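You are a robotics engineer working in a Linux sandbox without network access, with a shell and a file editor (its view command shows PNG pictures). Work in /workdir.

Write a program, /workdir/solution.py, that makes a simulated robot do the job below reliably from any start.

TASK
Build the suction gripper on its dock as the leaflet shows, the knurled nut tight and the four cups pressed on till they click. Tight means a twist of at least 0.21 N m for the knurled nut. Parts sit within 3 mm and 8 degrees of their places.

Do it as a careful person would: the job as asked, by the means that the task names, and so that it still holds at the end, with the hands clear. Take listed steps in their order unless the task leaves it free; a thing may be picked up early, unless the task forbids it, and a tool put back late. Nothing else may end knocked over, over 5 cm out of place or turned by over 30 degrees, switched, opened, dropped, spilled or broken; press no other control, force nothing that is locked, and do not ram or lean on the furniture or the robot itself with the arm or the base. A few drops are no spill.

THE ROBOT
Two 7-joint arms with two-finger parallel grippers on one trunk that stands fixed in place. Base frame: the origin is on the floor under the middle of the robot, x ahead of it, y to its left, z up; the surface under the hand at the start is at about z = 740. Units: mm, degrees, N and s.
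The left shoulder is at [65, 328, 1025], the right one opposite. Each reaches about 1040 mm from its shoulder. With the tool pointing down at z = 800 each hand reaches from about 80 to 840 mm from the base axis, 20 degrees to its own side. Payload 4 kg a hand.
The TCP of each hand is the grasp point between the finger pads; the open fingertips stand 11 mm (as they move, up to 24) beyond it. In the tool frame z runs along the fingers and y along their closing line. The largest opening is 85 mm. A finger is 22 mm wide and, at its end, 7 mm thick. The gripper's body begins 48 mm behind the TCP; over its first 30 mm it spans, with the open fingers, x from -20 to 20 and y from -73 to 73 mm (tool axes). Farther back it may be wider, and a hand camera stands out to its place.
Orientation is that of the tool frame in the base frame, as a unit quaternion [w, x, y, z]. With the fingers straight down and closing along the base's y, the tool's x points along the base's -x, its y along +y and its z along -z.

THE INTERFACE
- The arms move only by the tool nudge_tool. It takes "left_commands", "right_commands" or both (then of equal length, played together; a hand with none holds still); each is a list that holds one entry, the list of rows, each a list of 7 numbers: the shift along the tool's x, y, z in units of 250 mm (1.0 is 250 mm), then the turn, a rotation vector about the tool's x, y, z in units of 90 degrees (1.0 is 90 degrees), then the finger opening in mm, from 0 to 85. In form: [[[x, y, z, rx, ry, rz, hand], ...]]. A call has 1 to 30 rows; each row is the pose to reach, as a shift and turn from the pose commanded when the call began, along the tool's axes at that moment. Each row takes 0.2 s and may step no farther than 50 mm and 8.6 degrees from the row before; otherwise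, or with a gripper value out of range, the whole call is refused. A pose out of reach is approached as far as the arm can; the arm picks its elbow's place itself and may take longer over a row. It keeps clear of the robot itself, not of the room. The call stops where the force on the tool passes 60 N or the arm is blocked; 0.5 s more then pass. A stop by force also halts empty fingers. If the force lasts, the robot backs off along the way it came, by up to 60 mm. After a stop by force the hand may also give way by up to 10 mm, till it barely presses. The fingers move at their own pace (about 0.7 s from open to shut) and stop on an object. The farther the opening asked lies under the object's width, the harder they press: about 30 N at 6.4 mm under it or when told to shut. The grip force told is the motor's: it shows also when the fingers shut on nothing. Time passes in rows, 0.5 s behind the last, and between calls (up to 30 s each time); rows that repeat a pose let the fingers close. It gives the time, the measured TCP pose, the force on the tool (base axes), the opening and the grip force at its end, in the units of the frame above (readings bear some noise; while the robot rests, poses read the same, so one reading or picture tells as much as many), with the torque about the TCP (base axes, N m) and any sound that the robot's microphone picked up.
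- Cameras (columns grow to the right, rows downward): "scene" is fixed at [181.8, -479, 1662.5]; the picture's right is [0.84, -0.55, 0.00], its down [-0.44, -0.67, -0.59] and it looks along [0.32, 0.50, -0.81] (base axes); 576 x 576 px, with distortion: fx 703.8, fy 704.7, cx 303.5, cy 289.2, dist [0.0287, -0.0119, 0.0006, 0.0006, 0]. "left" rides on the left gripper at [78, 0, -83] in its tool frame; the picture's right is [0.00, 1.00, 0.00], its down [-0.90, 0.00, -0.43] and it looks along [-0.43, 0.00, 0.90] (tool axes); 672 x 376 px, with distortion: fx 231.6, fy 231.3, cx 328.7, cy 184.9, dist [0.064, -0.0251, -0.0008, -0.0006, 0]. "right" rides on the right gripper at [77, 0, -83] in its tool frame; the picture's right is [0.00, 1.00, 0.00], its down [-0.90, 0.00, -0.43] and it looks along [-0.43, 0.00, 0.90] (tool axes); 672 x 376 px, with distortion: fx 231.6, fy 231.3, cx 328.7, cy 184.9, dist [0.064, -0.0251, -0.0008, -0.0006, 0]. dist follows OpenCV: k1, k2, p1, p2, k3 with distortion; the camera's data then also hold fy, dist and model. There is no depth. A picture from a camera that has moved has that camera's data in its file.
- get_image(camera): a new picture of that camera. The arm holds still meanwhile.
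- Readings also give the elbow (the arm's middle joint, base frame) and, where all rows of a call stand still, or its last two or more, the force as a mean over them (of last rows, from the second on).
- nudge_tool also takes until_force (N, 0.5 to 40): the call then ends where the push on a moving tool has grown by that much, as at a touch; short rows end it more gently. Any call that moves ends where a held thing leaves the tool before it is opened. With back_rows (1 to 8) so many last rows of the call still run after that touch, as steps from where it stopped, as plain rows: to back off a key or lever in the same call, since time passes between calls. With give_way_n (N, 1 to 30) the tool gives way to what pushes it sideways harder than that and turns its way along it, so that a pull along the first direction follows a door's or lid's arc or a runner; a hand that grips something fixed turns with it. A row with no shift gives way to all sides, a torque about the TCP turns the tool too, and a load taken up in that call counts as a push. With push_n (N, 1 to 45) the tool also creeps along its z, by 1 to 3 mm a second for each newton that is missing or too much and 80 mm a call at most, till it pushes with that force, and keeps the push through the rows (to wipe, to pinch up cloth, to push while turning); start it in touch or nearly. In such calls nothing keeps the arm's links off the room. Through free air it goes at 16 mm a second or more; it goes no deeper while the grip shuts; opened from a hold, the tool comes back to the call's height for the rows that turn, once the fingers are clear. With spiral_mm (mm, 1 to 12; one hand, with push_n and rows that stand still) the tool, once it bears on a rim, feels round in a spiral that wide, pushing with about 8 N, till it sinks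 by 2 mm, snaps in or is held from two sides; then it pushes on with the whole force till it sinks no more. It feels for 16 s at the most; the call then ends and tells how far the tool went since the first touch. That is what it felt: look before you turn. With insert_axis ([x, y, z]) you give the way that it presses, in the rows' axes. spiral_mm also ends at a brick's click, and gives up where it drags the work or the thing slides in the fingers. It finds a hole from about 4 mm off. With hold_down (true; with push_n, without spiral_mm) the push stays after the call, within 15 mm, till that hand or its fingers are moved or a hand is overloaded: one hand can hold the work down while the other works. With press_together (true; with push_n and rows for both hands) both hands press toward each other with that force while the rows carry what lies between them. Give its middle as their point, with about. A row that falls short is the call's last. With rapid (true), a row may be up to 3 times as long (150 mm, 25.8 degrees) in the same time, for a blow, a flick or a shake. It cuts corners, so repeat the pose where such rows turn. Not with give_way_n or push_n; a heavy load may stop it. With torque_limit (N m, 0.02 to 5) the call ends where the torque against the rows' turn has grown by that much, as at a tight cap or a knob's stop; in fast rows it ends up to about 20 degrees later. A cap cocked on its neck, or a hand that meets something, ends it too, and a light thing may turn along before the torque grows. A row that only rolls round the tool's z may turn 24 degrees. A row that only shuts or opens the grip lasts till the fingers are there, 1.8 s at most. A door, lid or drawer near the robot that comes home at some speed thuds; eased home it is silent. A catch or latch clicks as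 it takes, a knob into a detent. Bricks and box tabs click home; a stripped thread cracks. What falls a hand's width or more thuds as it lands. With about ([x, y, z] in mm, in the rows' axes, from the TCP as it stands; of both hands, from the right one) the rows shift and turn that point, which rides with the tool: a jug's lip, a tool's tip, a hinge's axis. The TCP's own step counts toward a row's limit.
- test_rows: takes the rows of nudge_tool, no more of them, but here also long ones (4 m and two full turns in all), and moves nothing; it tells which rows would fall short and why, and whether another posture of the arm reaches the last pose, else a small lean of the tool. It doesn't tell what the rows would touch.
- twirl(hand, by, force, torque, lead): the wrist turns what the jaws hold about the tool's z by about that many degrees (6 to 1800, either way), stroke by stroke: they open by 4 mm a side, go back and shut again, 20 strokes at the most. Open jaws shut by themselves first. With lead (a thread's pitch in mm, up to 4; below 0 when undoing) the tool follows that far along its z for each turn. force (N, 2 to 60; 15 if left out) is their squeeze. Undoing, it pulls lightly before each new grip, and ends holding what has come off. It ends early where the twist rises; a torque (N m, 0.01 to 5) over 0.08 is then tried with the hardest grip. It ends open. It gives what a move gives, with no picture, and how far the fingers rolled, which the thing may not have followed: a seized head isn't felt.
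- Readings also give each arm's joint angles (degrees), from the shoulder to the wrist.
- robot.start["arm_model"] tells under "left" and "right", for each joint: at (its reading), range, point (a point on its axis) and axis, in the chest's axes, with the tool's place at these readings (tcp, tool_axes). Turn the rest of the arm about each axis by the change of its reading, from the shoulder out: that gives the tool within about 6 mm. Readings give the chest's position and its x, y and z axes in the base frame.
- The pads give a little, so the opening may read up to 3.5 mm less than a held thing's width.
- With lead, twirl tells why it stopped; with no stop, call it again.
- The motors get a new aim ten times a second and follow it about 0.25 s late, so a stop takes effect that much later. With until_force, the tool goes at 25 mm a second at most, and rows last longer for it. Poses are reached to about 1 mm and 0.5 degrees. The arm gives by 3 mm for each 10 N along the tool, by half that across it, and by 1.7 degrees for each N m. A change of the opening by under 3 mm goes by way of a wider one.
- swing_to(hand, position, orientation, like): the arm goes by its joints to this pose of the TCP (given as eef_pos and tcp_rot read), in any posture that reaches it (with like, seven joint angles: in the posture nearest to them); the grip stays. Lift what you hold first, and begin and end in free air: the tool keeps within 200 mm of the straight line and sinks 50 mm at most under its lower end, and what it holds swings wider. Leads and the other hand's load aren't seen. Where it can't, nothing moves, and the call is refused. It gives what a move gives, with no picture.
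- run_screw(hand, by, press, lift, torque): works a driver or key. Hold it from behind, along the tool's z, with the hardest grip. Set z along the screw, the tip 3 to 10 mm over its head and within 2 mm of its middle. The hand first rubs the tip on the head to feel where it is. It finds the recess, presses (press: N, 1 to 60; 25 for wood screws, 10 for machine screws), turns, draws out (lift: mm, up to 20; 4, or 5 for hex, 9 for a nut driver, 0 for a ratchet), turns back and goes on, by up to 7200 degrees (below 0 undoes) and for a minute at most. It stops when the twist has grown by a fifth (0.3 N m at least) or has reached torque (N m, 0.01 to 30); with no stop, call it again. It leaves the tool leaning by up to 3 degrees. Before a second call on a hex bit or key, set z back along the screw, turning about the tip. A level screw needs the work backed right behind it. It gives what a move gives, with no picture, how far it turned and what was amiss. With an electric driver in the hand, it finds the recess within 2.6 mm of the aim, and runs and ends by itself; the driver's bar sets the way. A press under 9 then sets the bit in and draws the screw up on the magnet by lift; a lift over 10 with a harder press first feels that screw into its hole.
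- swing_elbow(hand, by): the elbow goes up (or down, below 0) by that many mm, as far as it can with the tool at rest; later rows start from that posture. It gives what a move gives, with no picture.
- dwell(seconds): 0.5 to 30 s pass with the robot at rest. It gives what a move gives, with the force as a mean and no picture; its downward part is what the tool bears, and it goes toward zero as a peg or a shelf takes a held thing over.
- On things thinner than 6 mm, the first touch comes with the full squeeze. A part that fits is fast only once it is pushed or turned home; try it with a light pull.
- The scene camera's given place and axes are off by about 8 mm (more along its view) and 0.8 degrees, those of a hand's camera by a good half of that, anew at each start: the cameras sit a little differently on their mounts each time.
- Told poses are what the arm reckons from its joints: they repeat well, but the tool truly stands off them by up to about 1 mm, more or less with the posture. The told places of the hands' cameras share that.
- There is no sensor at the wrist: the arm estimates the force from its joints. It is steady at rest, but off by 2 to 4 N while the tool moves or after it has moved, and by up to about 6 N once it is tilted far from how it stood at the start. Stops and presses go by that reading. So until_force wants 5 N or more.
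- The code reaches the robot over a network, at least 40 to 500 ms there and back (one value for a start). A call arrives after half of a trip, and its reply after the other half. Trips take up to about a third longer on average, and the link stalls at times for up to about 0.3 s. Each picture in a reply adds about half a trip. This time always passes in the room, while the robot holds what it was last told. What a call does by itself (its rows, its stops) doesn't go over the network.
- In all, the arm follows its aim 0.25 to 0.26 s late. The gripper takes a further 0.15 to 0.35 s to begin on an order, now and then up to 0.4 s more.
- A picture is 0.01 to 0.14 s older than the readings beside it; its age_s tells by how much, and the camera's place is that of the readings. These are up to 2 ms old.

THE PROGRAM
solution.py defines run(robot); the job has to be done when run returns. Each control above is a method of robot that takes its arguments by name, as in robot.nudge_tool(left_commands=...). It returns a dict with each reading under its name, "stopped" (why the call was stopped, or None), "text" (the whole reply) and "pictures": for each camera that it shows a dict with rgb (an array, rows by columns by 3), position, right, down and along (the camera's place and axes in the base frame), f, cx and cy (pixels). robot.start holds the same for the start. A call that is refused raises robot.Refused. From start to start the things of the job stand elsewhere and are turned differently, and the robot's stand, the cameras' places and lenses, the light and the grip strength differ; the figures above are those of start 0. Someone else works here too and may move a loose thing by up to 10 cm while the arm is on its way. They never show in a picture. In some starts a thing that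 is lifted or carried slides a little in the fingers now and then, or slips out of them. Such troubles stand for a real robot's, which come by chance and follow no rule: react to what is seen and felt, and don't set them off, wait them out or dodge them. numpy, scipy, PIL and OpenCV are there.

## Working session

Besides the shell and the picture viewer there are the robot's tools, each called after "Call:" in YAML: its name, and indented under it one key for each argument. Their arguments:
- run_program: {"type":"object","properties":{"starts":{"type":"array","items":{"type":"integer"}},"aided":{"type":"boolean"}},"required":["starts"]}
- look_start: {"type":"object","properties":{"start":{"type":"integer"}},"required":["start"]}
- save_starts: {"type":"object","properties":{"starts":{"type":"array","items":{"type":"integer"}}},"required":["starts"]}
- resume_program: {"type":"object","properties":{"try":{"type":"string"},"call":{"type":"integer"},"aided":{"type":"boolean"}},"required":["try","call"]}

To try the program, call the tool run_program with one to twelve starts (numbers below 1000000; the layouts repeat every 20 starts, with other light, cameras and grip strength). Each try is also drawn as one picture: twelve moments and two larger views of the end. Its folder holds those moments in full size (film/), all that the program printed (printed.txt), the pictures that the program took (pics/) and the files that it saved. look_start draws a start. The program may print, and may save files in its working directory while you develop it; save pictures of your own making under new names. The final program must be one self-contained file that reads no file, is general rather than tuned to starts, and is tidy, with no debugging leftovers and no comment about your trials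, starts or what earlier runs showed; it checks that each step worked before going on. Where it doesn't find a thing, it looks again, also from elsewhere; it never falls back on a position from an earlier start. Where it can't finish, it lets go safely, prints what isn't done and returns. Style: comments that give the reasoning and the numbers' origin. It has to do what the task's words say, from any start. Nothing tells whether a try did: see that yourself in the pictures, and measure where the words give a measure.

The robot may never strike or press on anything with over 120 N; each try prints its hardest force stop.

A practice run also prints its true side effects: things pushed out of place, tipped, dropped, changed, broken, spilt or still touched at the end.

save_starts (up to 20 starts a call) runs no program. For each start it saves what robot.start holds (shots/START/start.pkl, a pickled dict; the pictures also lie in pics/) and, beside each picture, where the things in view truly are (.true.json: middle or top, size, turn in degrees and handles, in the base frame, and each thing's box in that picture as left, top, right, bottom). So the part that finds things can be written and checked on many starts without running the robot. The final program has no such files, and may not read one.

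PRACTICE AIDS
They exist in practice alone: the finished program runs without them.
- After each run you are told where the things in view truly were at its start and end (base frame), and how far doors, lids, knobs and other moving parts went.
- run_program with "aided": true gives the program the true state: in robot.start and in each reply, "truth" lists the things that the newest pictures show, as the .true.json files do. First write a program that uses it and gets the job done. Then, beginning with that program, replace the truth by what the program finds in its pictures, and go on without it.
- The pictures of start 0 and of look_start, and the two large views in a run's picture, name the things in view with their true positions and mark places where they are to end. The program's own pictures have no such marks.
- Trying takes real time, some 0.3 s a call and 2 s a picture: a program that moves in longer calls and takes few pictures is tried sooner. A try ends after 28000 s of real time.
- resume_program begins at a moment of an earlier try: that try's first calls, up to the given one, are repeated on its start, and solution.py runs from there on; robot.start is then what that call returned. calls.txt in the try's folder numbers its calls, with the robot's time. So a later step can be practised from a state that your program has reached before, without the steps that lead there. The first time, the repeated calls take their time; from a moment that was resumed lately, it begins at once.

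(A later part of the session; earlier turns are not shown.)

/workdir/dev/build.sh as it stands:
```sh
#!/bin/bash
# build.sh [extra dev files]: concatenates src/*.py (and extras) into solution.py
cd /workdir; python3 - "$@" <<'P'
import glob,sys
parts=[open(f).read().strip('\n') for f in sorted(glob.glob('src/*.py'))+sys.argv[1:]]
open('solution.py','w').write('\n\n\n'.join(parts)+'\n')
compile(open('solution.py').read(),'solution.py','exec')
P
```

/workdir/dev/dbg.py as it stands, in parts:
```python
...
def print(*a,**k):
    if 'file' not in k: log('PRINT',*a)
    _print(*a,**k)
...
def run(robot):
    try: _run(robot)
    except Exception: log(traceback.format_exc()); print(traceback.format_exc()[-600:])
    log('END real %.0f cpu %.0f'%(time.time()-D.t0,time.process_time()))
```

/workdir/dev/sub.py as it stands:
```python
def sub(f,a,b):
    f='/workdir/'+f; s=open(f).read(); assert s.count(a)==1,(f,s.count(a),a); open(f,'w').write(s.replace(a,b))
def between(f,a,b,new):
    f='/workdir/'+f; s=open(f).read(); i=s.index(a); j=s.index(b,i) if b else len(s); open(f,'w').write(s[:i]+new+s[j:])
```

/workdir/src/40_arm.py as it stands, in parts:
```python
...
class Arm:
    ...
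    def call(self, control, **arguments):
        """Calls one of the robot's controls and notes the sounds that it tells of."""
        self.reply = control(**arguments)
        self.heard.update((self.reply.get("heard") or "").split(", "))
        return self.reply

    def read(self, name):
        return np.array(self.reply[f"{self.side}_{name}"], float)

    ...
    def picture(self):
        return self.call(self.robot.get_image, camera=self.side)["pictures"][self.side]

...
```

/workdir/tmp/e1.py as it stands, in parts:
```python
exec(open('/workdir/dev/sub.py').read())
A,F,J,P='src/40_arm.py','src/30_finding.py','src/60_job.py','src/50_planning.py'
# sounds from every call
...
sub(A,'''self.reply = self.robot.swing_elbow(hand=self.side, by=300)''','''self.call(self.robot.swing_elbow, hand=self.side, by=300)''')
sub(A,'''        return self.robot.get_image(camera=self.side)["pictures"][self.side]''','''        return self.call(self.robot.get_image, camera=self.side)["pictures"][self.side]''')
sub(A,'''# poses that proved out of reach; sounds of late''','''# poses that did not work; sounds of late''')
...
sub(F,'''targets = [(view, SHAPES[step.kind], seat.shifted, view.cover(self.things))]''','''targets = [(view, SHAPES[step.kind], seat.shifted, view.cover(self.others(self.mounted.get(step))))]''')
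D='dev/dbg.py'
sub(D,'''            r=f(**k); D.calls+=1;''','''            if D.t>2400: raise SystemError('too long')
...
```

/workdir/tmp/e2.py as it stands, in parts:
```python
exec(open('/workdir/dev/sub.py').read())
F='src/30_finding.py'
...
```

Call:
run_program:
  starts: [1,4,6,7,9,10,11,12,13,14,15,16]
  aided: true

```text
start 1: the program ran to its end; ended at 17 s after 4 calls; force stops 0; side effects: none; picture: runs/014_start1/film.png
truly, at the start (base frame, mm): marker sleeve middle [452.0, -37.0, 763.0], turned 19.0 degrees; bumper ring middle [513.0, 180.0, 749.0], turned -94.0 degrees; manifold middle [599.0, 400.0, 756.0], turned -42.0 degrees; stem retainer middle [726.0, 181.0, 749.0], turned -41.0 degrees; bronze filter middle [653.0, -44.0, 749.0], turned -152.0 degrees; cup stem middle [743.0, -461.0, 765.0], turned -55.0 degrees; bronze filter middle [658.0, -317.0, 763.0], turned 41.0 degrees; cup stem middle [739.0, -70.0, 765.0], turned 2.0 degrees; bronze filter middle [738.0, -407.0, 749.0], turned 151.0 degrees; cup stem middle [758.0, -310.0, 765.0], turned 62.0 degrees; bronze filter middle [618.0, -87.0, 759.0], turned 36.0 degrees; cup stem middle [356.0, -163.0, 765.0], turned -156.0 degrees; knurled nut middle [499.0, 44.0, 747.0], turned -115.0 degrees; suction cup middle [730.0, 15.0, 758.0], turned 74.0 degrees; suction cup middle [649.0, -132.0, 758.0], turned -94.0 degrees; suction cup middle [782.0, -234.0, 758.0], turned -67.0 degrees
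truly, at the end (base frame, mm): marker sleeve middle [452.0, -37.0, 763.0], turned 19.0 degrees; bumper ring middle [513.0, 180.0, 749.0], turned -94.0 degrees; manifold middle [599.0, 400.0, 756.0], turned -42.0 degrees; stem retainer middle [726.0, 181.0, 749.0], turned -41.0 degrees; bronze filter middle [653.0, -44.0, 749.0], turned -152.0 degrees; cup stem middle [743.0, -461.0, 765.0], turned -55.0 degrees; bronze filter middle [658.0, -317.0, 763.0], turned 41.0 degrees; cup stem middle [739.0, -70.0, 765.0], turned 2.0 degrees; bronze filter middle [738.0, -407.0, 749.0], turned 151.0 degrees; cup stem middle [758.0, -310.0, 765.0], turned 62.0 degrees; bronze filter middle [618.0, -87.0, 759.0], turned 36.0 degrees; cup stem middle [356.0, -163.0, 765.0], turned -156.0 degrees; knurled nut middle [499.0, 44.0, 747.0], turned -115.0 degrees; suction cup middle [730.0, 15.0, 758.0], turned 74.0 degrees; suction cup middle [649.0, -132.0, 758.0], turned -94.0 degrees; suction cup middle [782.0, -234.0, 758.0], turned -67.0 degrees
ise(self.body(arm, pose, gap), 9) + 12 for pose in poses]
                                      ~~~~~~~~~^^^^^^^^^^^^^^^^
  File "solution.py", line 1465, in body
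    return hand_points(hand, max(gap, arm.opening), min(gap, arm.opening))
                                      ^^^^^^^^^^^
  File "solution.py", line 1010, in opening
    return float(self.read("finger_gap"))
                 ~~~~~~~~~^^^^^^^^^^^^^^
  File "solution.py", line 1002, in read
    return np.array(self.reply[f"{self.side}_{name}"], float)
                    ~~~~~~~~~~^^^^^^^^^^^^^^^^^^^^^^^
KeyError: 'left_finger_gap'

start 4: the program ran to its end; ended at 16 s after 4 calls; force stops 0; side effects: none; picture: runs/014_start4/film.png
truly, at the start (base frame, mm): marker sleeve middle [663.0, -53.0, 763.0], turned -26.0 degrees; bumper ring middle [545.0, 252.0, 749.0], turned -151.0 degrees; manifold middle [551.0, 395.0, 756.0], turned 95.0 degrees; stem retainer middle [745.0, 215.0, 749.0], turned 82.0 degrees; bronze filter middle [713.0, -206.0, 749.0], turned 48.0 degrees; cup stem middle [469.0, -443.0, 765.0], turned 88.0 degrees; bronze filter middle [439.0, -85.0, 749.0], turned 62.0 degrees; cup stem middle [665.0, 76.0, 765.0], turned 165.0 degrees; bronze filter middle [634.0, 28.0, 749.0], turned 35.0 degrees; cup stem middle [313.0, -55.0, 765.0], turned 145.0 degrees; bronze filter middle [687.0, -333.0, 749.0], turned 79.0 degrees; cup stem middle [722.0, -380.0, 750.0], turned -67.0 degrees; knurled nut middle [774.0, 9.0, 747.0], turned -170.0 degrees; suction cup middle [431.0, 90.0, 758.0], turned -178.0 degrees; suction cup middle [409.0, 10.0, 758.0], turned -66.0 degrees; suction cup middle [617.0, -219.0, 772.0], turned 154.0 degrees
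truly, at the end (base frame, mm): marker sleeve middle [663.0, -53.0, 763.0], turned -26.0 degrees; bumper ring middle [545.0, 252.0, 749.0], turned -151.0 degrees; manifold middle [551.0, 395.0, 756.0], turned 95.0 degrees; stem retainer middle [745.0, 215.0, 749.0], turned 82.0 degrees; bronze filter middle [713.0, -206.0, 749.0], turned 48.0 degrees; cup stem middle [469.0, -443.0, 765.0], turned 88.0 degrees; bronze filter middle [439.0, -85.0, 749.0], turned 62.0 degrees; cup stem middle [665.0, 76.0, 765.0], turned 165.0 degrees; bronze filter middle [634.0, 28.0, 749.0], turned 35.0 degrees; cup stem middle [313.0, -55.0, 765.0], turned 145.0 degrees; cup stem middle [722.0, -380.0, 750.0], turned -67.0 degrees; knurled nut middle [774.0, 9.0, 747.0], turned -170.0 degrees; suction cup middle [431.0, 90.0, 758.0], turned -178.0 degrees; suction cup middle [409.0, 10.0, 758.0], turned -66.0 degrees; suction cup middle [617.0, -219.0, 772.0], turned 154.0 degrees; suction cup middle [421.0, -355.0, 758.0], turned 109.0 degrees
ise(self.body(arm, pose, gap), 9) + 12 for pose in poses]
                                      ~~~~~~~~~^^^^^^^^^^^^^^^^
  File "solution.py", line 1465, in body
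    return hand_points(hand, max(gap, arm.opening), min(gap, arm.opening))
                                      ^^^^^^^^^^^
  File "solution.py", line 1010, in opening
    return float(self.read("finger_gap"))
                 ~~~~~~~~~^^^^^^^^^^^^^^
  File "solution.py", line 1002, in read
    return np.array(self.reply[f"{self.side}_{name}"], float)
                    ~~~~~~~~~~^^^^^^^^^^^^^^^^^^^^^^^
KeyError: 'left_finger_gap'

start 6: the program ran to its end; ended at 17 s after 4 calls; force stops 0; side effects: none; picture: runs/014_start6/film.png
truly, at the start (base frame, mm): marker sleeve middle [627.0, 139.0, 763.0], turned 152.0 degrees; bumper ring middle [524.0, 232.0, 749.0], turned 46.0 degrees; manifold middle [567.0, 577.0, 756.0], turned -119.0 degrees; stem retainer middle [527.0, 377.0, 749.0], turned -78.0 degrees; bronze filter middle [620.0, -62.0, 763.0], turned 32.0 degrees; cup stem middle [392.0, 19.0, 765.0], turned -25.0 degrees; bronze filter middle [415.0, 136.0, 749.0], turned -41.0 degrees; cup stem middle [425.0, 117.0, 750.0], turned -119.0 degrees; bronze filter middle [527.0, -97.0, 763.0], turned -153.0 degrees; cup stem middle [372.0, -132.0, 765.0], turned -24.0 degrees; bronze filter middle [689.0, -76.0, 749.0], turned 152.0 degrees; cup stem middle [679.0, -187.0, 765.0], turned -82.0 degrees; knurled nut middle [638.0, 220.0, 747.0], turned -147.0 degrees; suction cup middle [542.0, -286.0, 758.0], turned -72.0 degrees; suction cup middle [537.0, 46.0, 758.0], turned -176.0 degrees; suction cup middle [444.0, -256.0, 758.0], turned 35.0 degrees
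truly, at the end (base frame, mm): marker sleeve middle [627.0, 139.0, 763.0], turned 152.0 degrees; bumper ring middle [524.0, 232.0, 749.0], turned 46.0 degrees; manifold middle [567.0, 577.0, 756.0], turned -119.0 degrees; stem retainer middle [527.0, 377.0, 749.0], turned -78.0 degrees; bronze filter middle [620.0, -62.0, 763.0], turned 32.0 degrees; cup stem middle [392.0, 19.0, 765.0], turned -25.0 degrees; bronze filter middle [415.0, 136.0, 749.0], turned -41.0 degrees; cup stem middle [425.0, 117.0, 750.0], turned -119.0 degrees; bronze filter middle [527.0, -97.0, 763.0], turned -153.0 degrees; cup stem middle [372.0, -132.0, 765.0], turned -24.0 degrees; bronze filter middle [689.0, -76.0, 749.0], turned 152.0 degrees; cup stem middle [679.0, -187.0, 765.0], turned -82.0 degrees; knurled nut middle [638.0, 220.0, 747.0], turned -147.0 degrees; suction cup middle [542.0, -286.0, 758.0], turned -72.0 degrees; suction cup middle [537.0, 46.0, 758.0], turned -176.0 degrees; suction cup middle [444.0, -256.0, 758.0], turned 35.0 degrees
ise(self.body(arm, pose, gap), 9) + 12 for pose in poses]
                                      ~~~~~~~~~^^^^^^^^^^^^^^^^
  File "solution.py", line 1465, in body
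    return hand_points(hand, max(gap, arm.opening), min(gap, arm.opening))
                                      ^^^^^^^^^^^
  File "solution.py", line 1010, in opening
    return float(self.read("finger_gap"))
                 ~~~~~~~~~^^^^^^^^^^^^^^
  File "solution.py", line 1002, in read
    return np.array(self.reply[f"{self.side}_{name}"], float)
                    ~~~~~~~~~~^^^^^^^^^^^^^^^^^^^^^^^
KeyError: 'left_finger_gap'

start 7: the program ran to its end; ended at 18 s after 4 calls; force stops 0; side effects: none; picture: runs/014_start7/film.png
truly, at the start (base frame, mm): marker sleeve middle [418.0, 147.0, 763.0], turned 98.0 degrees; bumper ring middle [758.0, 84.0, 749.0], turned 75.0 degrees; manifold middle [632.0, 476.0, 756.0], turned 112.0 degrees; stem retainer middle [694.0, 234.0, 749.0], turned -42.0 degrees; bronze filter middle [426.0, -268.0, 749.0], turned -117.0 degrees; cup stem middle [678.0, -19.0, 765.0], turned 100.0 degrees; bronze filter middle [608.0, -276.0, 763.0], turned 20.0 degrees; cup stem middle [349.0, -228.0, 765.0], turned -148.0 degrees; bronze filter middle [533.0, -285.0, 763.0], turned -147.0 degrees; cup stem middle [605.0, 28.0, 765.0], turned 121.0 degrees; bronze filter middle [560.0, -94.0, 763.0], turned 162.0 degrees; cup stem middle [575.0, -380.0, 765.0], turned -110.0 degrees; knurled nut middle [658.0, 58.0, 747.0], turned 62.0 degrees; suction cup middle [509.0, -373.0, 758.0], turned -18.0 degrees; suction cup middle [725.0, -304.0, 758.0], turned 131.0 degrees; suction cup middle [503.0, -42.0, 757.0], turned 91.0 degrees
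truly, at the end (base frame, mm): marker sleeve middle [418.0, 147.0, 763.0], turned 98.0 degrees; bumper ring middle [758.0, 84.0, 749.0], turned 75.0 degrees; manifold middle [632.0, 476.0, 756.0], turned 112.0 degrees; stem retainer middle [694.0, 234.0, 749.0], turned -42.0 degrees; bronze filter middle [426.0, -268.0, 749.0], turned -117.0 degrees; cup stem middle [678.0, -19.0, 765.0], turned 100.0 degrees; bronze filter middle [608.0, -276.0, 763.0], turned 20.0 degrees; cup stem middle [349.0, -228.0, 765.0], turned -148.0 degrees; bronze filter middle [533.0, -285.0, 763.0], turned -147.0 degrees; cup stem middle [605.0, 28.0, 765.0], turned 121.0 degrees; bronze filter middle [560.0, -94.0, 763.0], turned 162.0 degrees; cup stem middle [575.0, -380.0, 765.0], turned -110.0 degrees; knurled nut middle [658.0, 58.0, 747.0], turned 62.0 degrees; suction cup middle [509.0, -373.0, 758.0], turned -18.0 degrees; suction cup middle [725.0, -304.0, 758.0], turned 131.0 degrees; suction cup middle [503.0, -42.0, 757.0], turned 91.0 degrees
ise(self.body(arm, pose, gap), 9) + 12 for pose in poses]
                                      ~~~~~~~~~^^^^^^^^^^^^^^^^
  File "solution.py", line 1465, in body
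    return hand_points(hand, max(gap, arm.opening), min(gap, arm.opening))
                                      ^^^^^^^^^^^
  File "solution.py", line 1010, in opening
    return float(self.read("finger_gap"))
                 ~~~~~~~~~^^^^^^^^^^^^^^
  File "solution.py", line 1002, in read
    return np.array(self.reply[f"{self.side}_{name}"], float)
                    ~~~~~~~~~~^^^^^^^^^^^^^^^^^^^^^^^
KeyError: 'left_finger_gap'

start 9: the program ran to its end; ended at 16 s after 4 calls; force stops 0; side effects: none; picture: runs/014_start9/film.png
truly, at the start (base frame, mm): marker sleeve middle [703.0, 101.0, 763.0], turned -157.0 degrees; bumper ring middle [491.0, 226.0, 749.0], turned 165.0 degrees; manifold middle [528.0, 456.0, 756.0], turned -24.0 degrees; stem retainer middle [643.0, 246.0, 749.0], turned -36.0 degrees; bronze filter middle [431.0, -38.0, 749.0], turned 134.0 degrees; cup stem middle [615.0, 87.0, 765.0], turned -172.0 degrees; bronze filter middle [535.0, -105.0, 763.0], turned 158.0 degrees; cup stem middle [594.0, -346.0, 765.0], turned -129.0 degrees; bronze filter middle [437.0, 48.0, 749.0], turned 175.0 degrees; cup stem middle [736.0, -92.0, 765.0], turned -46.0 degrees; bronze filter middle [584.0, -228.0, 763.0], turned 107.0 degrees; cup stem middle [719.0, 26.0, 765.0], turned -151.0 degrees; knurled nut middle [468.0, 318.0, 747.0], turned -175.0 degrees; suction cup middle [720.0, -158.0, 758.0], turned 149.0 degrees; suction cup middle [538.0, 11.0, 758.0], turned 172.0 degrees; suction cup middle [569.0, -279.0, 772.0], turned -69.0 degrees
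truly, at the end (base frame, mm): marker sleeve middle [703.0, 101.0, 763.0], turned -157.0 degrees; bumper ring middle [491.0, 226.0, 749.0], turned 165.0 degrees; manifold middle [528.0, 456.0, 756.0], turned -24.0 degrees; stem retainer middle [643.0, 246.0, 749.0], turned -36.0 degrees; bronze filter middle [431.0, -38.0, 749.0], turned 134.0 degrees; cup stem middle [615.0, 87.0, 765.0], turned -172.0 degrees; bronze filter middle [535.0, -105.0, 763.0], turned 158.0 degrees; cup stem middle [594.0, -346.0, 765.0], turned -129.0 degrees; bronze filter middle [437.0, 48.0, 749.0], turned 175.0 degrees; cup stem middle [736.0, -92.0, 765.0], turned -46.0 degrees; bronze filter middle [584.0, -228.0, 763.0], turned 107.0 degrees; cup stem middle [719.0, 26.0, 765.0], turned -151.0 degrees; knurled nut middle [468.0, 318.0, 747.0], turned -175.0 degrees; suction cup middle [720.0, -158.0, 758.0], turned 149.0 degrees; suction cup middle [538.0, 11.0, 758.0], turned 172.0 degrees; suction cup middle [569.0, -279.0, 772.0], turned -69.0 degrees
ise(self.body(arm, pose, gap), 9) + 12 for pose in poses]
                                      ~~~~~~~~~^^^^^^^^^^^^^^^^
  File "solution.py", line 1465, in body
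    return hand_points(hand, max(gap, arm.opening), min(gap, arm.opening))
                                      ^^^^^^^^^^^
  File "solution.py", line 1010, in opening
    return float(self.read("finger_gap"))
                 ~~~~~~~~~^^^^^^^^^^^^^^
  File "solution.py", line 1002, in read
    return np.array(self.reply[f"{self.side}_{name}"], float)
                    ~~~~~~~~~~^^^^^^^^^^^^^^^^^^^^^^^
KeyError: 'left_finger_gap'

start 10: the program ran to its end; ended at 16 s after 4 calls; force stops 0; side effects: none; picture: runs/014_start10/film.png
truly, at the start (base frame, mm): marker sleeve middle [545.0, 207.0, 763.0], turned 21.0 degrees; bumper ring middle [829.0, 52.0, 749.0], turned 27.0 degrees; manifold middle [637.0, 521.0, 756.0], turned -79.0 degrees; stem retainer middle [712.0, 327.0, 749.0], turned -58.0 degrees; bronze filter middle [615.0, 178.0, 749.0], turned 143.0 degrees; cup stem middle [457.0, -31.0, 765.0], turned -54.0 degrees; bronze filter middle [616.0, -179.0, 763.0], turned 26.0 degrees; cup stem middle [498.0, -335.0, 765.0], turned -70.0 degrees; bronze filter middle [758.0, -130.0, 763.0], turned 81.0 degrees; cup stem middle [602.0, -368.0, 765.0], turned -53.0 degrees; bronze filter middle [783.0, -254.0, 749.0], turned -76.0 degrees; cup stem middle [432.0, -192.0, 765.0], turned -96.0 degrees; knurled nut middle [710.0, 116.0, 747.0], turned -89.0 degrees; suction cup middle [547.0, 3.0, 758.0], turned 44.0 degrees; suction cup middle [665.0, -116.0, 772.0], turned 28.0 degrees; suction cup middle [823.0, -215.0, 758.0], turned -149.0 degrees
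truly, at the end (base frame, mm): marker sleeve middle [545.0, 207.0, 763.0], turned 21.0 degrees; bumper ring middle [829.0, 52.0, 749.0], turned 27.0 degrees; manifold middle [637.0, 521.0, 756.0], turned -79.0 degrees; stem retainer middle [712.0, 327.0, 749.0], turned -58.0 degrees; bronze filter middle [615.0, 178.0, 749.0], turned 143.0 degrees; cup stem middle [457.0, -31.0, 765.0], turned -54.0 degrees; bronze filter middle [616.0, -179.0, 763.0], turned 26.0 degrees; cup stem middle [498.0, -335.0, 765.0], turned -70.0 degrees; bronze filter middle [758.0, -130.0, 763.0], turned 81.0 degrees; cup stem middle [602.0, -368.0, 765.0], turned -53.0 degrees; bronze filter middle [783.0, -254.0, 749.0], turned -76.0 degrees; cup stem middle [432.0, -192.0, 765.0], turned -96.0 degrees; knurled nut middle [710.0, 116.0, 747.0], turned -89.0 degrees; suction cup middle [547.0, 3.0, 758.0], turned 44.0 degrees; suction cup middle [665.0, -116.0, 772.0], turned 28.0 degrees; suction cup middle [823.0, -215.0, 758.0], turned -149.0 degrees
ise(self.body(arm, pose, gap), 9) + 12 for pose in poses]
                                      ~~~~~~~~~^^^^^^^^^^^^^^^^
  File "solution.py", line 1465, in body
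    return hand_points(hand, max(gap, arm.opening), min(gap, arm.opening))
                                      ^^^^^^^^^^^
  File "solution.py", line 1010, in opening
    return float(self.read("finger_gap"))
                 ~~~~~~~~~^^^^^^^^^^^^^^
  File "solution.py", line 1002, in read
    return np.array(self.reply[f"{self.side}_{name}"], float)
                    ~~~~~~~~~~^^^^^^^^^^^^^^^^^^^^^^^
KeyError: 'left_finger_gap'

start 11: the program ran to its end; ended at 16 s after 4 calls; force stops 0; side effects: none; picture: runs/014_start11/film.png
truly, at the start (base frame, mm): marker sleeve middle [579.0, 4.0, 763.0], turned 133.0 degrees; bumper ring middle [406.0, 29.0, 749.0], turned -84.0 degrees; manifold middle [439.0, 295.0, 756.0], turned -55.0 degrees; stem retainer middle [624.0, 187.0, 749.0], turned -45.0 degrees; bronze filter middle [501.0, -273.0, 763.0], turned -135.0 degrees; cup stem middle [648.0, -27.0, 765.0], turned -154.0 degrees; bronze filter middle [634.0, -235.0, 749.0], turned -114.0 degrees; cup stem middle [555.0, -133.0, 765.0], turned 95.0 degrees; bronze filter middle [409.0, -297.0, 749.0], turned 123.0 degrees; cup stem middle [508.0, -124.0, 765.0], turned -132.0 degrees; bronze filter middle [374.0, -386.0, 749.0], turned -166.0 degrees; cup stem middle [350.0, -455.0, 765.0], turned 59.0 degrees; knurled nut middle [324.0, 94.0, 747.0], turned -108.0 degrees; suction cup middle [662.0, -323.0, 758.0], turned -75.0 degrees; suction cup middle [659.0, -427.0, 758.0], turned 129.0 degrees; suction cup middle [555.0, -509.0, 758.0], turned -28.0 degrees
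truly, at the end (base frame, mm): marker sleeve middle [579.0, 4.0, 763.0], turned 133.0 degrees; bumper ring middle [406.0, 29.0, 749.0], turned -84.0 degrees; manifold middle [439.0, 295.0, 756.0], turned -55.0 degrees; stem retainer middle [624.0, 187.0, 749.0], turned -45.0 degrees; bronze filter middle [501.0, -273.0, 763.0], turned -135.0 degrees; cup stem middle [648.0, -27.0, 765.0], turned -154.0 degrees; cup stem middle [555.0, -133.0, 765.0], turned 95.0 degrees; bronze filter middle [409.0, -297.0, 749.0], turned 123.0 degrees; cup stem middle [508.0, -124.0, 765.0], turned -132.0 degrees; bronze filter middle [374.0, -386.0, 749.0], turned -166.0 degrees; cup stem middle [350.0, -455.0, 765.0], turned 59.0 degrees; knurled nut middle [324.0, 94.0, 747.0], turned -108.0 degrees; suction cup middle [662.0, -323.0, 758.0], turned -75.0 degrees; suction cup middle [659.0, -427.0, 758.0], turned 129.0 degrees; suction cup middle [555.0, -509.0, 758.0], turned -28.0 degrees; suction cup middle [367.0, -196.0, 758.0], turned -154.0 degrees
ise(self.body(arm, pose, gap), 9) + 12 for pose in poses]
                                      ~~~~~~~~~^^^^^^^^^^^^^^^^
  File "solution.py", line 1465, in body
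    return hand_points(hand, max(gap, arm.opening), min(gap, arm.opening))
                                      ^^^^^^^^^^^
  File "solution.py", line 1010, in opening
    return float(self.read("finger_gap"))
                 ~~~~~~~~~^^^^^^^^^^^^^^
  File "solution.py", line 1002, in read
    return np.array(self.reply[f"{self.side}_{name}"], float)
                    ~~~~~~~~~~^^^^^^^^^^^^^^^^^^^^^^^
KeyError: 'left_finger_gap'

start 12: the program ran to its end; ended at 16 s after 4 calls; force stops 0; side effects: none; picture: runs/014_start12/film.png
truly, at the start (base frame, mm): marker sleeve middle [622.0, 234.0, 763.0], turned -107.0 degrees; bumper ring middle [484.0, 342.0, 749.0], turned -116.0 degrees; manifold middle [617.0, 594.0, 756.0], turned 149.0 degrees; stem retainer middle [683.0, 370.0, 749.0], turned -40.0 degrees; bronze filter middle [763.0, -228.0, 749.0], turned -37.0 degrees; cup stem middle [554.0, 298.0, 765.0], turned -36.0 degrees; bronze filter middle [665.0, 179.0, 749.0], turned -174.0 degrees; cup stem middle [628.0, 82.0, 765.0], turned 32.0 degrees; bronze filter middle [560.0, 110.0, 759.0], turned 27.0 degrees; cup stem middle [459.0, 70.0, 765.0], turned 125.0 degrees; bronze filter middle [750.0, -45.0, 749.0], turned -162.0 degrees; cup stem middle [768.0, 77.0, 765.0], turned -53.0 degrees; knurled nut middle [394.0, 287.0, 747.0], turned 106.0 degrees; suction cup middle [726.0, -291.0, 758.0], turned -26.0 degrees; suction cup middle [740.0, 185.0, 758.0], turned -2.0 degrees; suction cup middle [572.0, -210.0, 772.0], turned -79.0 degrees
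truly, at the end (base frame, mm): marker sleeve middle [622.0, 234.0, 763.0], turned -107.0 degrees; bumper ring middle [484.0, 342.0, 749.0], turned -116.0 degrees; manifold middle [617.0, 594.0, 756.0], turned 149.0 degrees; stem retainer middle [683.0, 370.0, 749.0], turned -40.0 degrees; cup stem middle [554.0, 298.0, 765.0], turned -36.0 degrees; bronze filter middle [665.0, 179.0, 749.0], turned -174.0 degrees; cup stem middle [628.0, 82.0, 765.0], turned 32.0 degrees; bronze filter middle [560.0, 110.0, 759.0], turned 27.0 degrees; cup stem middle [459.0, 70.0, 765.0], turned 125.0 degrees; bronze filter middle [750.0, -45.0, 749.0], turned -162.0 degrees; cup stem middle [768.0, 77.0, 765.0], turned -53.0 degrees; knurled nut middle [394.0, 287.0, 747.0], turned 106.0 degrees; suction cup middle [740.0, 185.0, 758.0], turned -2.0 degrees; suction cup middle [572.0, -210.0, 772.0], turned -79.0 degrees; suction cup middle [509.0, 89.0, 758.0], turned 69.0 degrees
ise(self.body(arm, pose, gap), 9) + 12 for pose in poses]
                                      ~~~~~~~~~^^^^^^^^^^^^^^^^
  File "solution.py", line 1465, in body
    return hand_points(hand, max(gap, arm.opening), min(gap, arm.opening))
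                                      ^^^^^^^^^^^
  File "solution.py", line 1010, in opening
    return float(self.read("finger_gap"))
                 ~~~~~~~~~^^^^^^^^^^^^^^
  File "solution.py", line 1002, in read
    return np.array(self.reply[f"{self.side}_{name}"], float)
                    ~~~~~~~~~~^^^^^^^^^^^^^^^^^^^^^^^
KeyError: 'left_finger_gap'

start 13: the program ran to its end; ended at 16 s after 4 calls; force stops 0; side effects: none; picture: runs/014_start13/film.png
truly, at the start (base frame, mm): marker sleeve middle [681.0, -42.0, 763.0], turned -107.0 degrees; bumper ring middle [446.0, 102.0, 749.0], turned -35.0 degrees; manifold middle [719.0, 363.0, 756.0], turned -170.0 degrees; stem retainer middle [637.0, 103.0, 749.0], turned -143.0 degrees; bronze filter middle [733.0, -405.0, 748.0], turned 91.0 degrees; cup stem middle [606.0, -496.0, 765.0], turned -96.0 degrees; bronze filter middle [501.0, -72.0, 749.0], turned 33.0 degrees; cup stem middle [476.0, 11.0, 765.0], turned 13.0 degrees; bronze filter middle [479.0, -432.0, 749.0], turned 2.0 degrees; cup stem middle [487.0, -239.0, 765.0], turned 30.0 degrees; bronze filter middle [634.0, -461.0, 748.0], turned -180.0 degrees; cup stem middle [464.0, -386.0, 765.0], turned 72.0 degrees; knurled nut middle [404.0, -11.0, 747.0], turned 24.0 degrees; suction cup middle [641.0, -210.0, 772.0], turned -113.0 degrees; suction cup middle [556.0, -139.0, 758.0], turned 58.0 degrees; suction cup middle [749.0, -249.0, 758.0], turned 169.0 degrees
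truly, at the end (base frame, mm): marker sleeve middle [681.0, -42.0, 763.0], turned -107.0 degrees; bumper ring middle [446.0, 102.0, 749.0], turned -35.0 degrees; manifold middle [719.0, 363.0, 756.0], turned -170.0 degrees; stem retainer middle [637.0, 103.0, 749.0], turned -143.0 degrees; bronze filter middle [733.0, -405.0, 748.0], turned 91.0 degrees; cup stem middle [606.0, -496.0, 765.0], turned -96.0 degrees; bronze filter middle [501.0, -72.0, 749.0], turned 33.0 degrees; cup stem middle [476.0, 11.0, 765.0], turned 13.0 degrees; bronze filter middle [479.0, -432.0, 749.0], turned 2.0 degrees; cup stem middle [487.0, -239.0, 765.0], turned 30.0 degrees; bronze filter middle [634.0, -461.0, 748.0], turned -180.0 degrees; cup stem middle [464.0, -386.0, 765.0], turned 72.0 degrees; knurled nut middle [404.0, -11.0, 747.0], turned 24.0 degrees; suction cup middle [556.0, -139.0, 758.0], turned 58.0 degrees; suction cup middle [600.0, -276.0, 772.0], turned -65.0 degrees; parts board middle [622.0, -305.0, 751.0], turned -90.0 degrees
ise(self.body(arm, pose, gap), 9) + 12 for pose in poses]
                                      ~~~~~~~~~^^^^^^^^^^^^^^^^
  File "solution.py", line 1465, in body
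    return hand_points(hand, max(gap, arm.opening), min(gap, arm.opening))
                                      ^^^^^^^^^^^
  File "solution.py", line 1010, in opening
    return float(self.read("finger_gap"))
                 ~~~~~~~~~^^^^^^^^^^^^^^
  File "solution.py", line 1002, in read
    return np.array(self.reply[f"{self.side}_{name}"], float)
                    ~~~~~~~~~~^^^^^^^^^^^^^^^^^^^^^^^
KeyError: 'left_finger_gap'

start 14: the program ran to its end; ended at 16 s after 4 calls; force stops 0; side effects: none; picture: runs/014_start14/film.png
truly, at the start (base frame, mm): marker sleeve middle [415.0, 162.0, 763.0], turned 2.0 degrees; bumper ring middle [265.0, 180.0, 749.0], turned 59.0 degrees; manifold middle [543.0, 430.0, 756.0], turned -14.0 degrees; stem retainer middle [655.0, 251.0, 749.0], turned -62.0 degrees; bronze filter middle [451.0, -391.0, 749.0], turned 123.0 degrees; cup stem middle [619.0, 21.0, 765.0], turned 112.0 degrees; bronze filter middle [501.0, -300.0, 763.0], turned 84.0 degrees; cup stem middle [363.0, -184.0, 765.0], turned 45.0 degrees; bronze filter middle [540.0, -3.0, 759.0], turned -81.0 degrees; cup stem middle [666.0, -328.0, 765.0], turned -31.0 degrees; bronze filter middle [520.0, -333.0, 763.0], turned 17.0 degrees; cup stem middle [385.0, -338.0, 765.0], turned -170.0 degrees; knurled nut middle [399.0, -56.0, 747.0], turned 5.0 degrees; suction cup middle [603.0, 172.0, 758.0], turned -178.0 degrees; suction cup middle [612.0, 110.0, 758.0], turned -32.0 degrees; suction cup middle [670.0, -268.0, 758.0], turned -44.0 degrees
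truly, at the end (base frame, mm): marker sleeve middle [415.0, 162.0, 763.0], turned 2.0 degrees; bumper ring middle [265.0, 180.0, 749.0], turned 59.0 degrees; manifold middle [543.0, 430.0, 756.0], turned -14.0 degrees; stem retainer middle [655.0, 251.0, 749.0], turned -62.0 degrees; bronze filter middle [451.0, -391.0, 749.0], turned 123.0 degrees; cup stem middle [619.0, 21.0, 765.0], turned 112.0 degrees; bronze filter middle [501.0, -300.0, 763.0], turned 84.0 degrees; cup stem middle [363.0, -184.0, 765.0], turned 45.0 degrees; bronze filter middle [540.0, -3.0, 759.0], turned -81.0 degrees; cup stem middle [666.0, -328.0, 765.0], turned -31.0 degrees; bronze filter middle [520.0, -333.0, 763.0], turned 17.0 degrees; cup stem middle [385.0, -338.0, 765.0], turned -170.0 degrees; knurled nut middle [399.0, -56.0, 747.0], turned 5.0 degrees; suction cup middle [603.0, 172.0, 758.0], turned -178.0 degrees; suction cup middle [612.0, 110.0, 758.0], turned -32.0 degrees; suction cup middle [670.0, -268.0, 758.0], turned -44.0 degrees
ise(self.body(arm, pose, gap), 9) + 12 for pose in poses]
                                      ~~~~~~~~~^^^^^^^^^^^^^^^^
  File "solution.py", line 1465, in body
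    return hand_points(hand, max(gap, arm.opening), min(gap, arm.opening))
                                      ^^^^^^^^^^^
  File "solution.py", line 1010, in opening
    return float(self.read("finger_gap"))
                 ~~~~~~~~~^^^^^^^^^^^^^^
  File "solution.py", line 1002, in read
    return np.array(self.reply[f"{self.side}_{name}"], float)
                    ~~~~~~~~~~^^^^^^^^^^^^^^^^^^^^^^^
KeyError: 'left_finger_gap'

start 15: the program ran to its end; ended at 20 s after 4 calls; force stops 0; side effects: none; picture: runs/014_start15/film.png
truly, at the start (base frame, mm): marker sleeve middle [803.0, 53.0, 763.0], turned 94.0 degrees; bumper ring middle [592.0, 285.0, 749.0], turned 148.0 degrees; manifold middle [505.0, 489.0, 756.0], turned 37.0 degrees; stem retainer middle [745.0, 381.0, 749.0], turned 132.0 degrees; bronze filter middle [618.0, -253.0, 749.0], turned -151.0 degrees; cup stem middle [571.0, -286.0, 765.0], turned 167.0 degrees; bronze filter middle [526.0, 197.0, 749.0], turned -17.0 degrees; cup stem middle [482.0, 88.0, 765.0], turned -177.0 degrees; bronze filter middle [571.0, -99.0, 749.0], turned -90.0 degrees; cup stem middle [720.0, 125.0, 765.0], turned -74.0 degrees; bronze filter middle [797.0, -41.0, 749.0], turned -174.0 degrees; cup stem middle [699.0, -298.0, 765.0], turned -178.0 degrees; knurled nut middle [788.0, 153.0, 747.0], turned 151.0 degrees; suction cup middle [779.0, 197.0, 758.0], turned -28.0 degrees; suction cup middle [531.0, -198.0, 758.0], turned -175.0 degrees; suction cup middle [511.0, 28.0, 758.0], turned 147.0 degrees
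truly, at the end (base frame, mm): marker sleeve middle [803.0, 53.0, 763.0], turned 94.0 degrees; bumper ring middle [592.0, 285.0, 749.0], turned 148.0 degrees; manifold middle [505.0, 489.0, 756.0], turned 37.0 degrees; stem retainer middle [745.0, 381.0, 749.0], turned 132.0 degrees; bronze filter middle [618.0, -253.0, 749.0], turned -151.0 degrees; cup stem middle [571.0, -286.0, 765.0], turned 167.0 degrees; bronze filter middle [526.0, 197.0, 749.0], turned -17.0 degrees; cup stem middle [482.0, 88.0, 765.0], turned -177.0 degrees; bronze filter middle [571.0, -99.0, 749.0], turned -90.0 degrees; cup stem middle [720.0, 125.0, 765.0], turned -74.0 degrees; knurled nut middle [788.0, 153.0, 747.0], turned 151.0 degrees; suction cup middle [779.0, 197.0, 758.0], turned -28.0 degrees; suction cup middle [531.0, -198.0, 758.0], turned -175.0 degrees; suction cup middle [511.0, 28.0, 758.0], turned 147.0 degrees; suction cup middle [696.0, 47.0, 758.0], turned -148.0 degrees
ise(self.body(arm, pose, gap), 9) + 12 for pose in poses]
                                      ~~~~~~~~~^^^^^^^^^^^^^^^^
  File "solution.py", line 1465, in body
    return hand_points(hand, max(gap, arm.opening), min(gap, arm.opening))
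                                      ^^^^^^^^^^^
  File "solution.py", line 1010, in opening
    return float(self.read("finger_gap"))
                 ~~~~~~~~~^^^^^^^^^^^^^^
  File "solution.py", line 1002, in read
    return np.array(self.reply[f"{self.side}_{name}"], float)
                    ~~~~~~~~~~^^^^^^^^^^^^^^^^^^^^^^^
KeyError: 'left_finger_gap'

start 16: the program ran to its end; ended at 18 s after 4 calls; force stops 0; side effects: none; picture: runs/014_start16/film.png
truly, at the start (base frame, mm): marker sleeve middle [668.0, 44.0, 763.0], turned 166.0 degrees; bumper ring middle [370.0, 364.0, 749.0], turned -155.0 degrees; manifold middle [630.0, 459.0, 756.0], turned 58.0 degrees; stem retainer middle [539.0, 269.0, 749.0], turned 176.0 degrees; bronze filter middle [640.0, -36.0, 749.0], turned -83.0 degrees; cup stem middle [378.0, 61.0, 765.0], turned -39.0 degrees; bronze filter middle [455.0, 26.0, 749.0], turned -180.0 degrees; cup stem middle [343.0, -157.0, 765.0], turned 163.0 degrees; bronze filter middle [415.0, 156.0, 749.0], turned 176.0 degrees; cup stem middle [315.0, -306.0, 765.0], turned -10.0 degrees; bronze filter middle [396.0, -234.0, 748.0], turned -31.0 degrees; cup stem middle [555.0, 50.0, 765.0], turned 17.0 degrees; knurled nut middle [287.0, -2.0, 747.0], turned 55.0 degrees; suction cup middle [234.0, 4.0, 758.0], turned -61.0 degrees; suction cup middle [646.0, -298.0, 758.0], turned 151.0 degrees; suction cup middle [506.0, -90.0, 772.0], turned -170.0 degrees
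truly, at the end (base frame, mm): marker sleeve middle [668.0, 44.0, 763.0], turned 166.0 degrees; bumper ring middle [370.0, 364.0, 749.0], turned -155.0 degrees; manifold middle [630.0, 459.0, 756.0], turned 58.0 degrees; stem retainer middle [539.0, 269.0, 749.0], turned 176.0 degrees; bronze filter middle [640.0, -36.0, 749.0], turned -83.0 degrees; cup stem middle [378.0, 61.0, 765.0], turned -39.0 degrees; bronze filter middle [455.0, 26.0, 749.0], turned -180.0 degrees; cup stem middle [343.0, -157.0, 765.0], turned 163.0 degrees; bronze filter middle [415.0, 156.0, 749.0], turned 176.0 degrees; cup stem middle [315.0, -306.0, 765.0], turned -10.0 degrees; bronze filter middle [396.0, -234.0, 748.0], turned -31.0 degrees; cup stem middle [555.0, 50.0, 765.0], turned 17.0 degrees; knurled nut middle [287.0, -2.0, 747.0], turned 55.0 degrees; suction cup middle [234.0, 4.0, 758.0], turned -61.0 degrees; suction cup middle [646.0, -298.0, 758.0], turned 151.0 degrees; suction cup middle [506.0, -90.0, 772.0], turned -170.0 degrees
ise(self.body(arm, pose, gap), 9) + 12 for pose in poses]
                                      ~~~~~~~~~^^^^^^^^^^^^^^^^
  File "solution.py", line 1465, in body
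    return hand_points(hand, max(gap, arm.opening), min(gap, arm.opening))
                                      ^^^^^^^^^^^
  File "solution.py", line 1010, in opening
    return float(self.read("finger_gap"))
                 ~~~~~~~~~^^^^^^^^^^^^^^
  File "solution.py", line 1002, in read
    return np.array(self.reply[f"{self.side}_{name}"], float)
                    ~~~~~~~~~~^^^^^^^^^^^^^^^^^^^^^^^
KeyError: 'left_finger_gap'
```

```bash
cd /workdir && cat > tmp/e3.py <<'E'
exec(open('/workdir/dev/sub.py').read())
sub('src/40_arm.py','''        return self.call(self.robot.get_image, camera=self.side)["pictures"][self.side]''','''        return self.robot.get_image(camera=self.side)["pictures"][self.side]''')
sub('dev/dbg.py',"print(traceback.format_exc()[-600:])","print(traceback.format_exc().strip().split('\\n')[-1][:150])")
sub('src/40_arm.py',"Calls one of the robot's controls and notes","Calls a control that moves the arm and notes")
E
python3 tmp/e3.py; dev/build.sh dev/dbg.py; python3 -m pyflakes solution.py 2>&1 | head
```

```text
python3.13: No module named pyflakes
```

Call:
run_program:
  starts: [1,6]
  aided: true

```text
start 1: the program ran to its end; ended at 1026 s after 352 calls; force stops 0; side effects: none; picture: runs/015_start1/film.png
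truly, at the start (base frame, mm): marker sleeve middle [452.0, -37.0, 763.0], turned 19.0 degrees; bumper ring middle [513.0, 180.0, 749.0], turned -94.0 degrees; manifold middle [599.0, 400.0, 756.0], turned -42.0 degrees; stem retainer middle [726.0, 181.0, 749.0], turned -41.0 degrees; bronze filter middle [653.0, -44.0, 749.0], turned -152.0 degrees; cup stem middle [743.0, -461.0, 765.0], turned -55.0 degrees; bronze filter middle [658.0, -317.0, 763.0], turned 41.0 degrees; cup stem middle [739.0, -70.0, 765.0], turned 2.0 degrees; bronze filter middle [738.0, -407.0, 749.0], turned 151.0 degrees; cup stem middle [758.0, -310.0, 765.0], turned 62.0 degrees; bronze filter middle [618.0, -87.0, 759.0], turned 36.0 degrees; cup stem middle [356.0, -163.0, 765.0], turned -156.0 degrees; knurled nut middle [499.0, 44.0, 747.0], turned -115.0 degrees; suction cup middle [730.0, 15.0, 758.0], turned 74.0 degrees; suction cup middle [649.0, -132.0, 758.0], turned -94.0 degrees; suction cup middle [782.0, -234.0, 758.0], turned -67.0 degrees
truly, at the end (base frame, mm): marker sleeve middle [586.0, -50.0, 785.0], turned 17.0 degrees; bumper ring middle [586.0, -50.0, 817.0], turned -91.0 degrees; manifold middle [588.0, -50.0, 844.0], turned -90.0 degrees; stem retainer middle [587.0, -51.0, 877.0], turned -91.0 degrees; cup stem middle [536.0, -50.0, 876.0], turned -56.0 degrees; cup stem middle [639.0, -51.0, 876.0], turned 3.0 degrees; cup stem middle [587.0, -102.0, 876.0], turned 62.0 degrees; cup stem middle [588.0, 2.0, 876.0], turned -129.0 degrees; knurled nut middle [587.0, -50.0, 893.0], turned -138.0 degrees; suction cup middle [587.0, -102.0, 908.0], turned 75.0 degrees; suction cup middle [588.0, 1.0, 908.0], turned -95.0 degrees; suction cup middle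 [536.0, -50.0, 908.0], turned -76.0 degrees; suction cup middle [639.0, -51.0, 908.0], turned 0.0 degrees; parts board middle [622.0, -305.0, 751.0], turned -90.0 degrees
The gripper is built.

start 6: the program ran to its end; ended at 1157 s after 432 calls; force stops 0; side effects: none; picture: runs/015_start6/film.png
truly, at the start (base frame, mm): marker sleeve middle [627.0, 139.0, 763.0], turned 152.0 degrees; bumper ring middle [524.0, 232.0, 749.0], turned 46.0 degrees; manifold middle [567.0, 577.0, 756.0], turned -119.0 degrees; stem retainer middle [527.0, 377.0, 749.0], turned -78.0 degrees; bronze filter middle [620.0, -62.0, 763.0], turned 32.0 degrees; cup stem middle [392.0, 19.0, 765.0], turned -25.0 degrees; bronze filter middle [415.0, 136.0, 749.0], turned -41.0 degrees; cup stem middle [425.0, 117.0, 750.0], turned -119.0 degrees; bronze filter middle [527.0, -97.0, 763.0], turned -153.0 degrees; cup stem middle [372.0, -132.0, 765.0], turned -24.0 degrees; bronze filter middle [689.0, -76.0, 749.0], turned 152.0 degrees; cup stem middle [679.0, -187.0, 765.0], turned -82.0 degrees; knurled nut middle [638.0, 220.0, 747.0], turned -147.0 degrees; suction cup middle [542.0, -286.0, 758.0], turned -72.0 degrees; suction cup middle [537.0, 46.0, 758.0], turned -176.0 degrees; suction cup middle [444.0, -256.0, 758.0], turned 35.0 degrees
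truly, at the end (base frame, mm): marker sleeve middle [537.0, 151.0, 785.0], turned 155.0 degrees; bumper ring middle [537.0, 150.0, 817.0], turned 14.0 degrees; manifold middle [537.0, 150.0, 844.0], turned -180.0 degrees; stem retainer middle [537.0, 150.0, 877.0], turned -90.0 degrees; cup stem middle [588.0, 151.0, 876.0], turned -27.0 degrees; cup stem middle [537.0, 98.0, 876.0], turned -50.0 degrees; cup stem middle [536.0, 202.0, 876.0], turned -26.0 degrees; cup stem middle [485.0, 150.0, 876.0], turned -81.0 degrees; knurled nut middle [537.0, 150.0, 893.0], turned -174.0 degrees; suction cup middle [536.0, 202.0, 908.0], turned -72.0 degrees; suction cup middle [537.0, 98.0, 908.0], turned -176.0 degrees; suction cup middle [485.0, 150.0, 908.0], turned 35.0 degrees; suction cup middle [588.0, 151.0, 908.0], turned 53.0 degrees
Trying again: the filter is not in the fingers as planned.
The gripper is built.
```

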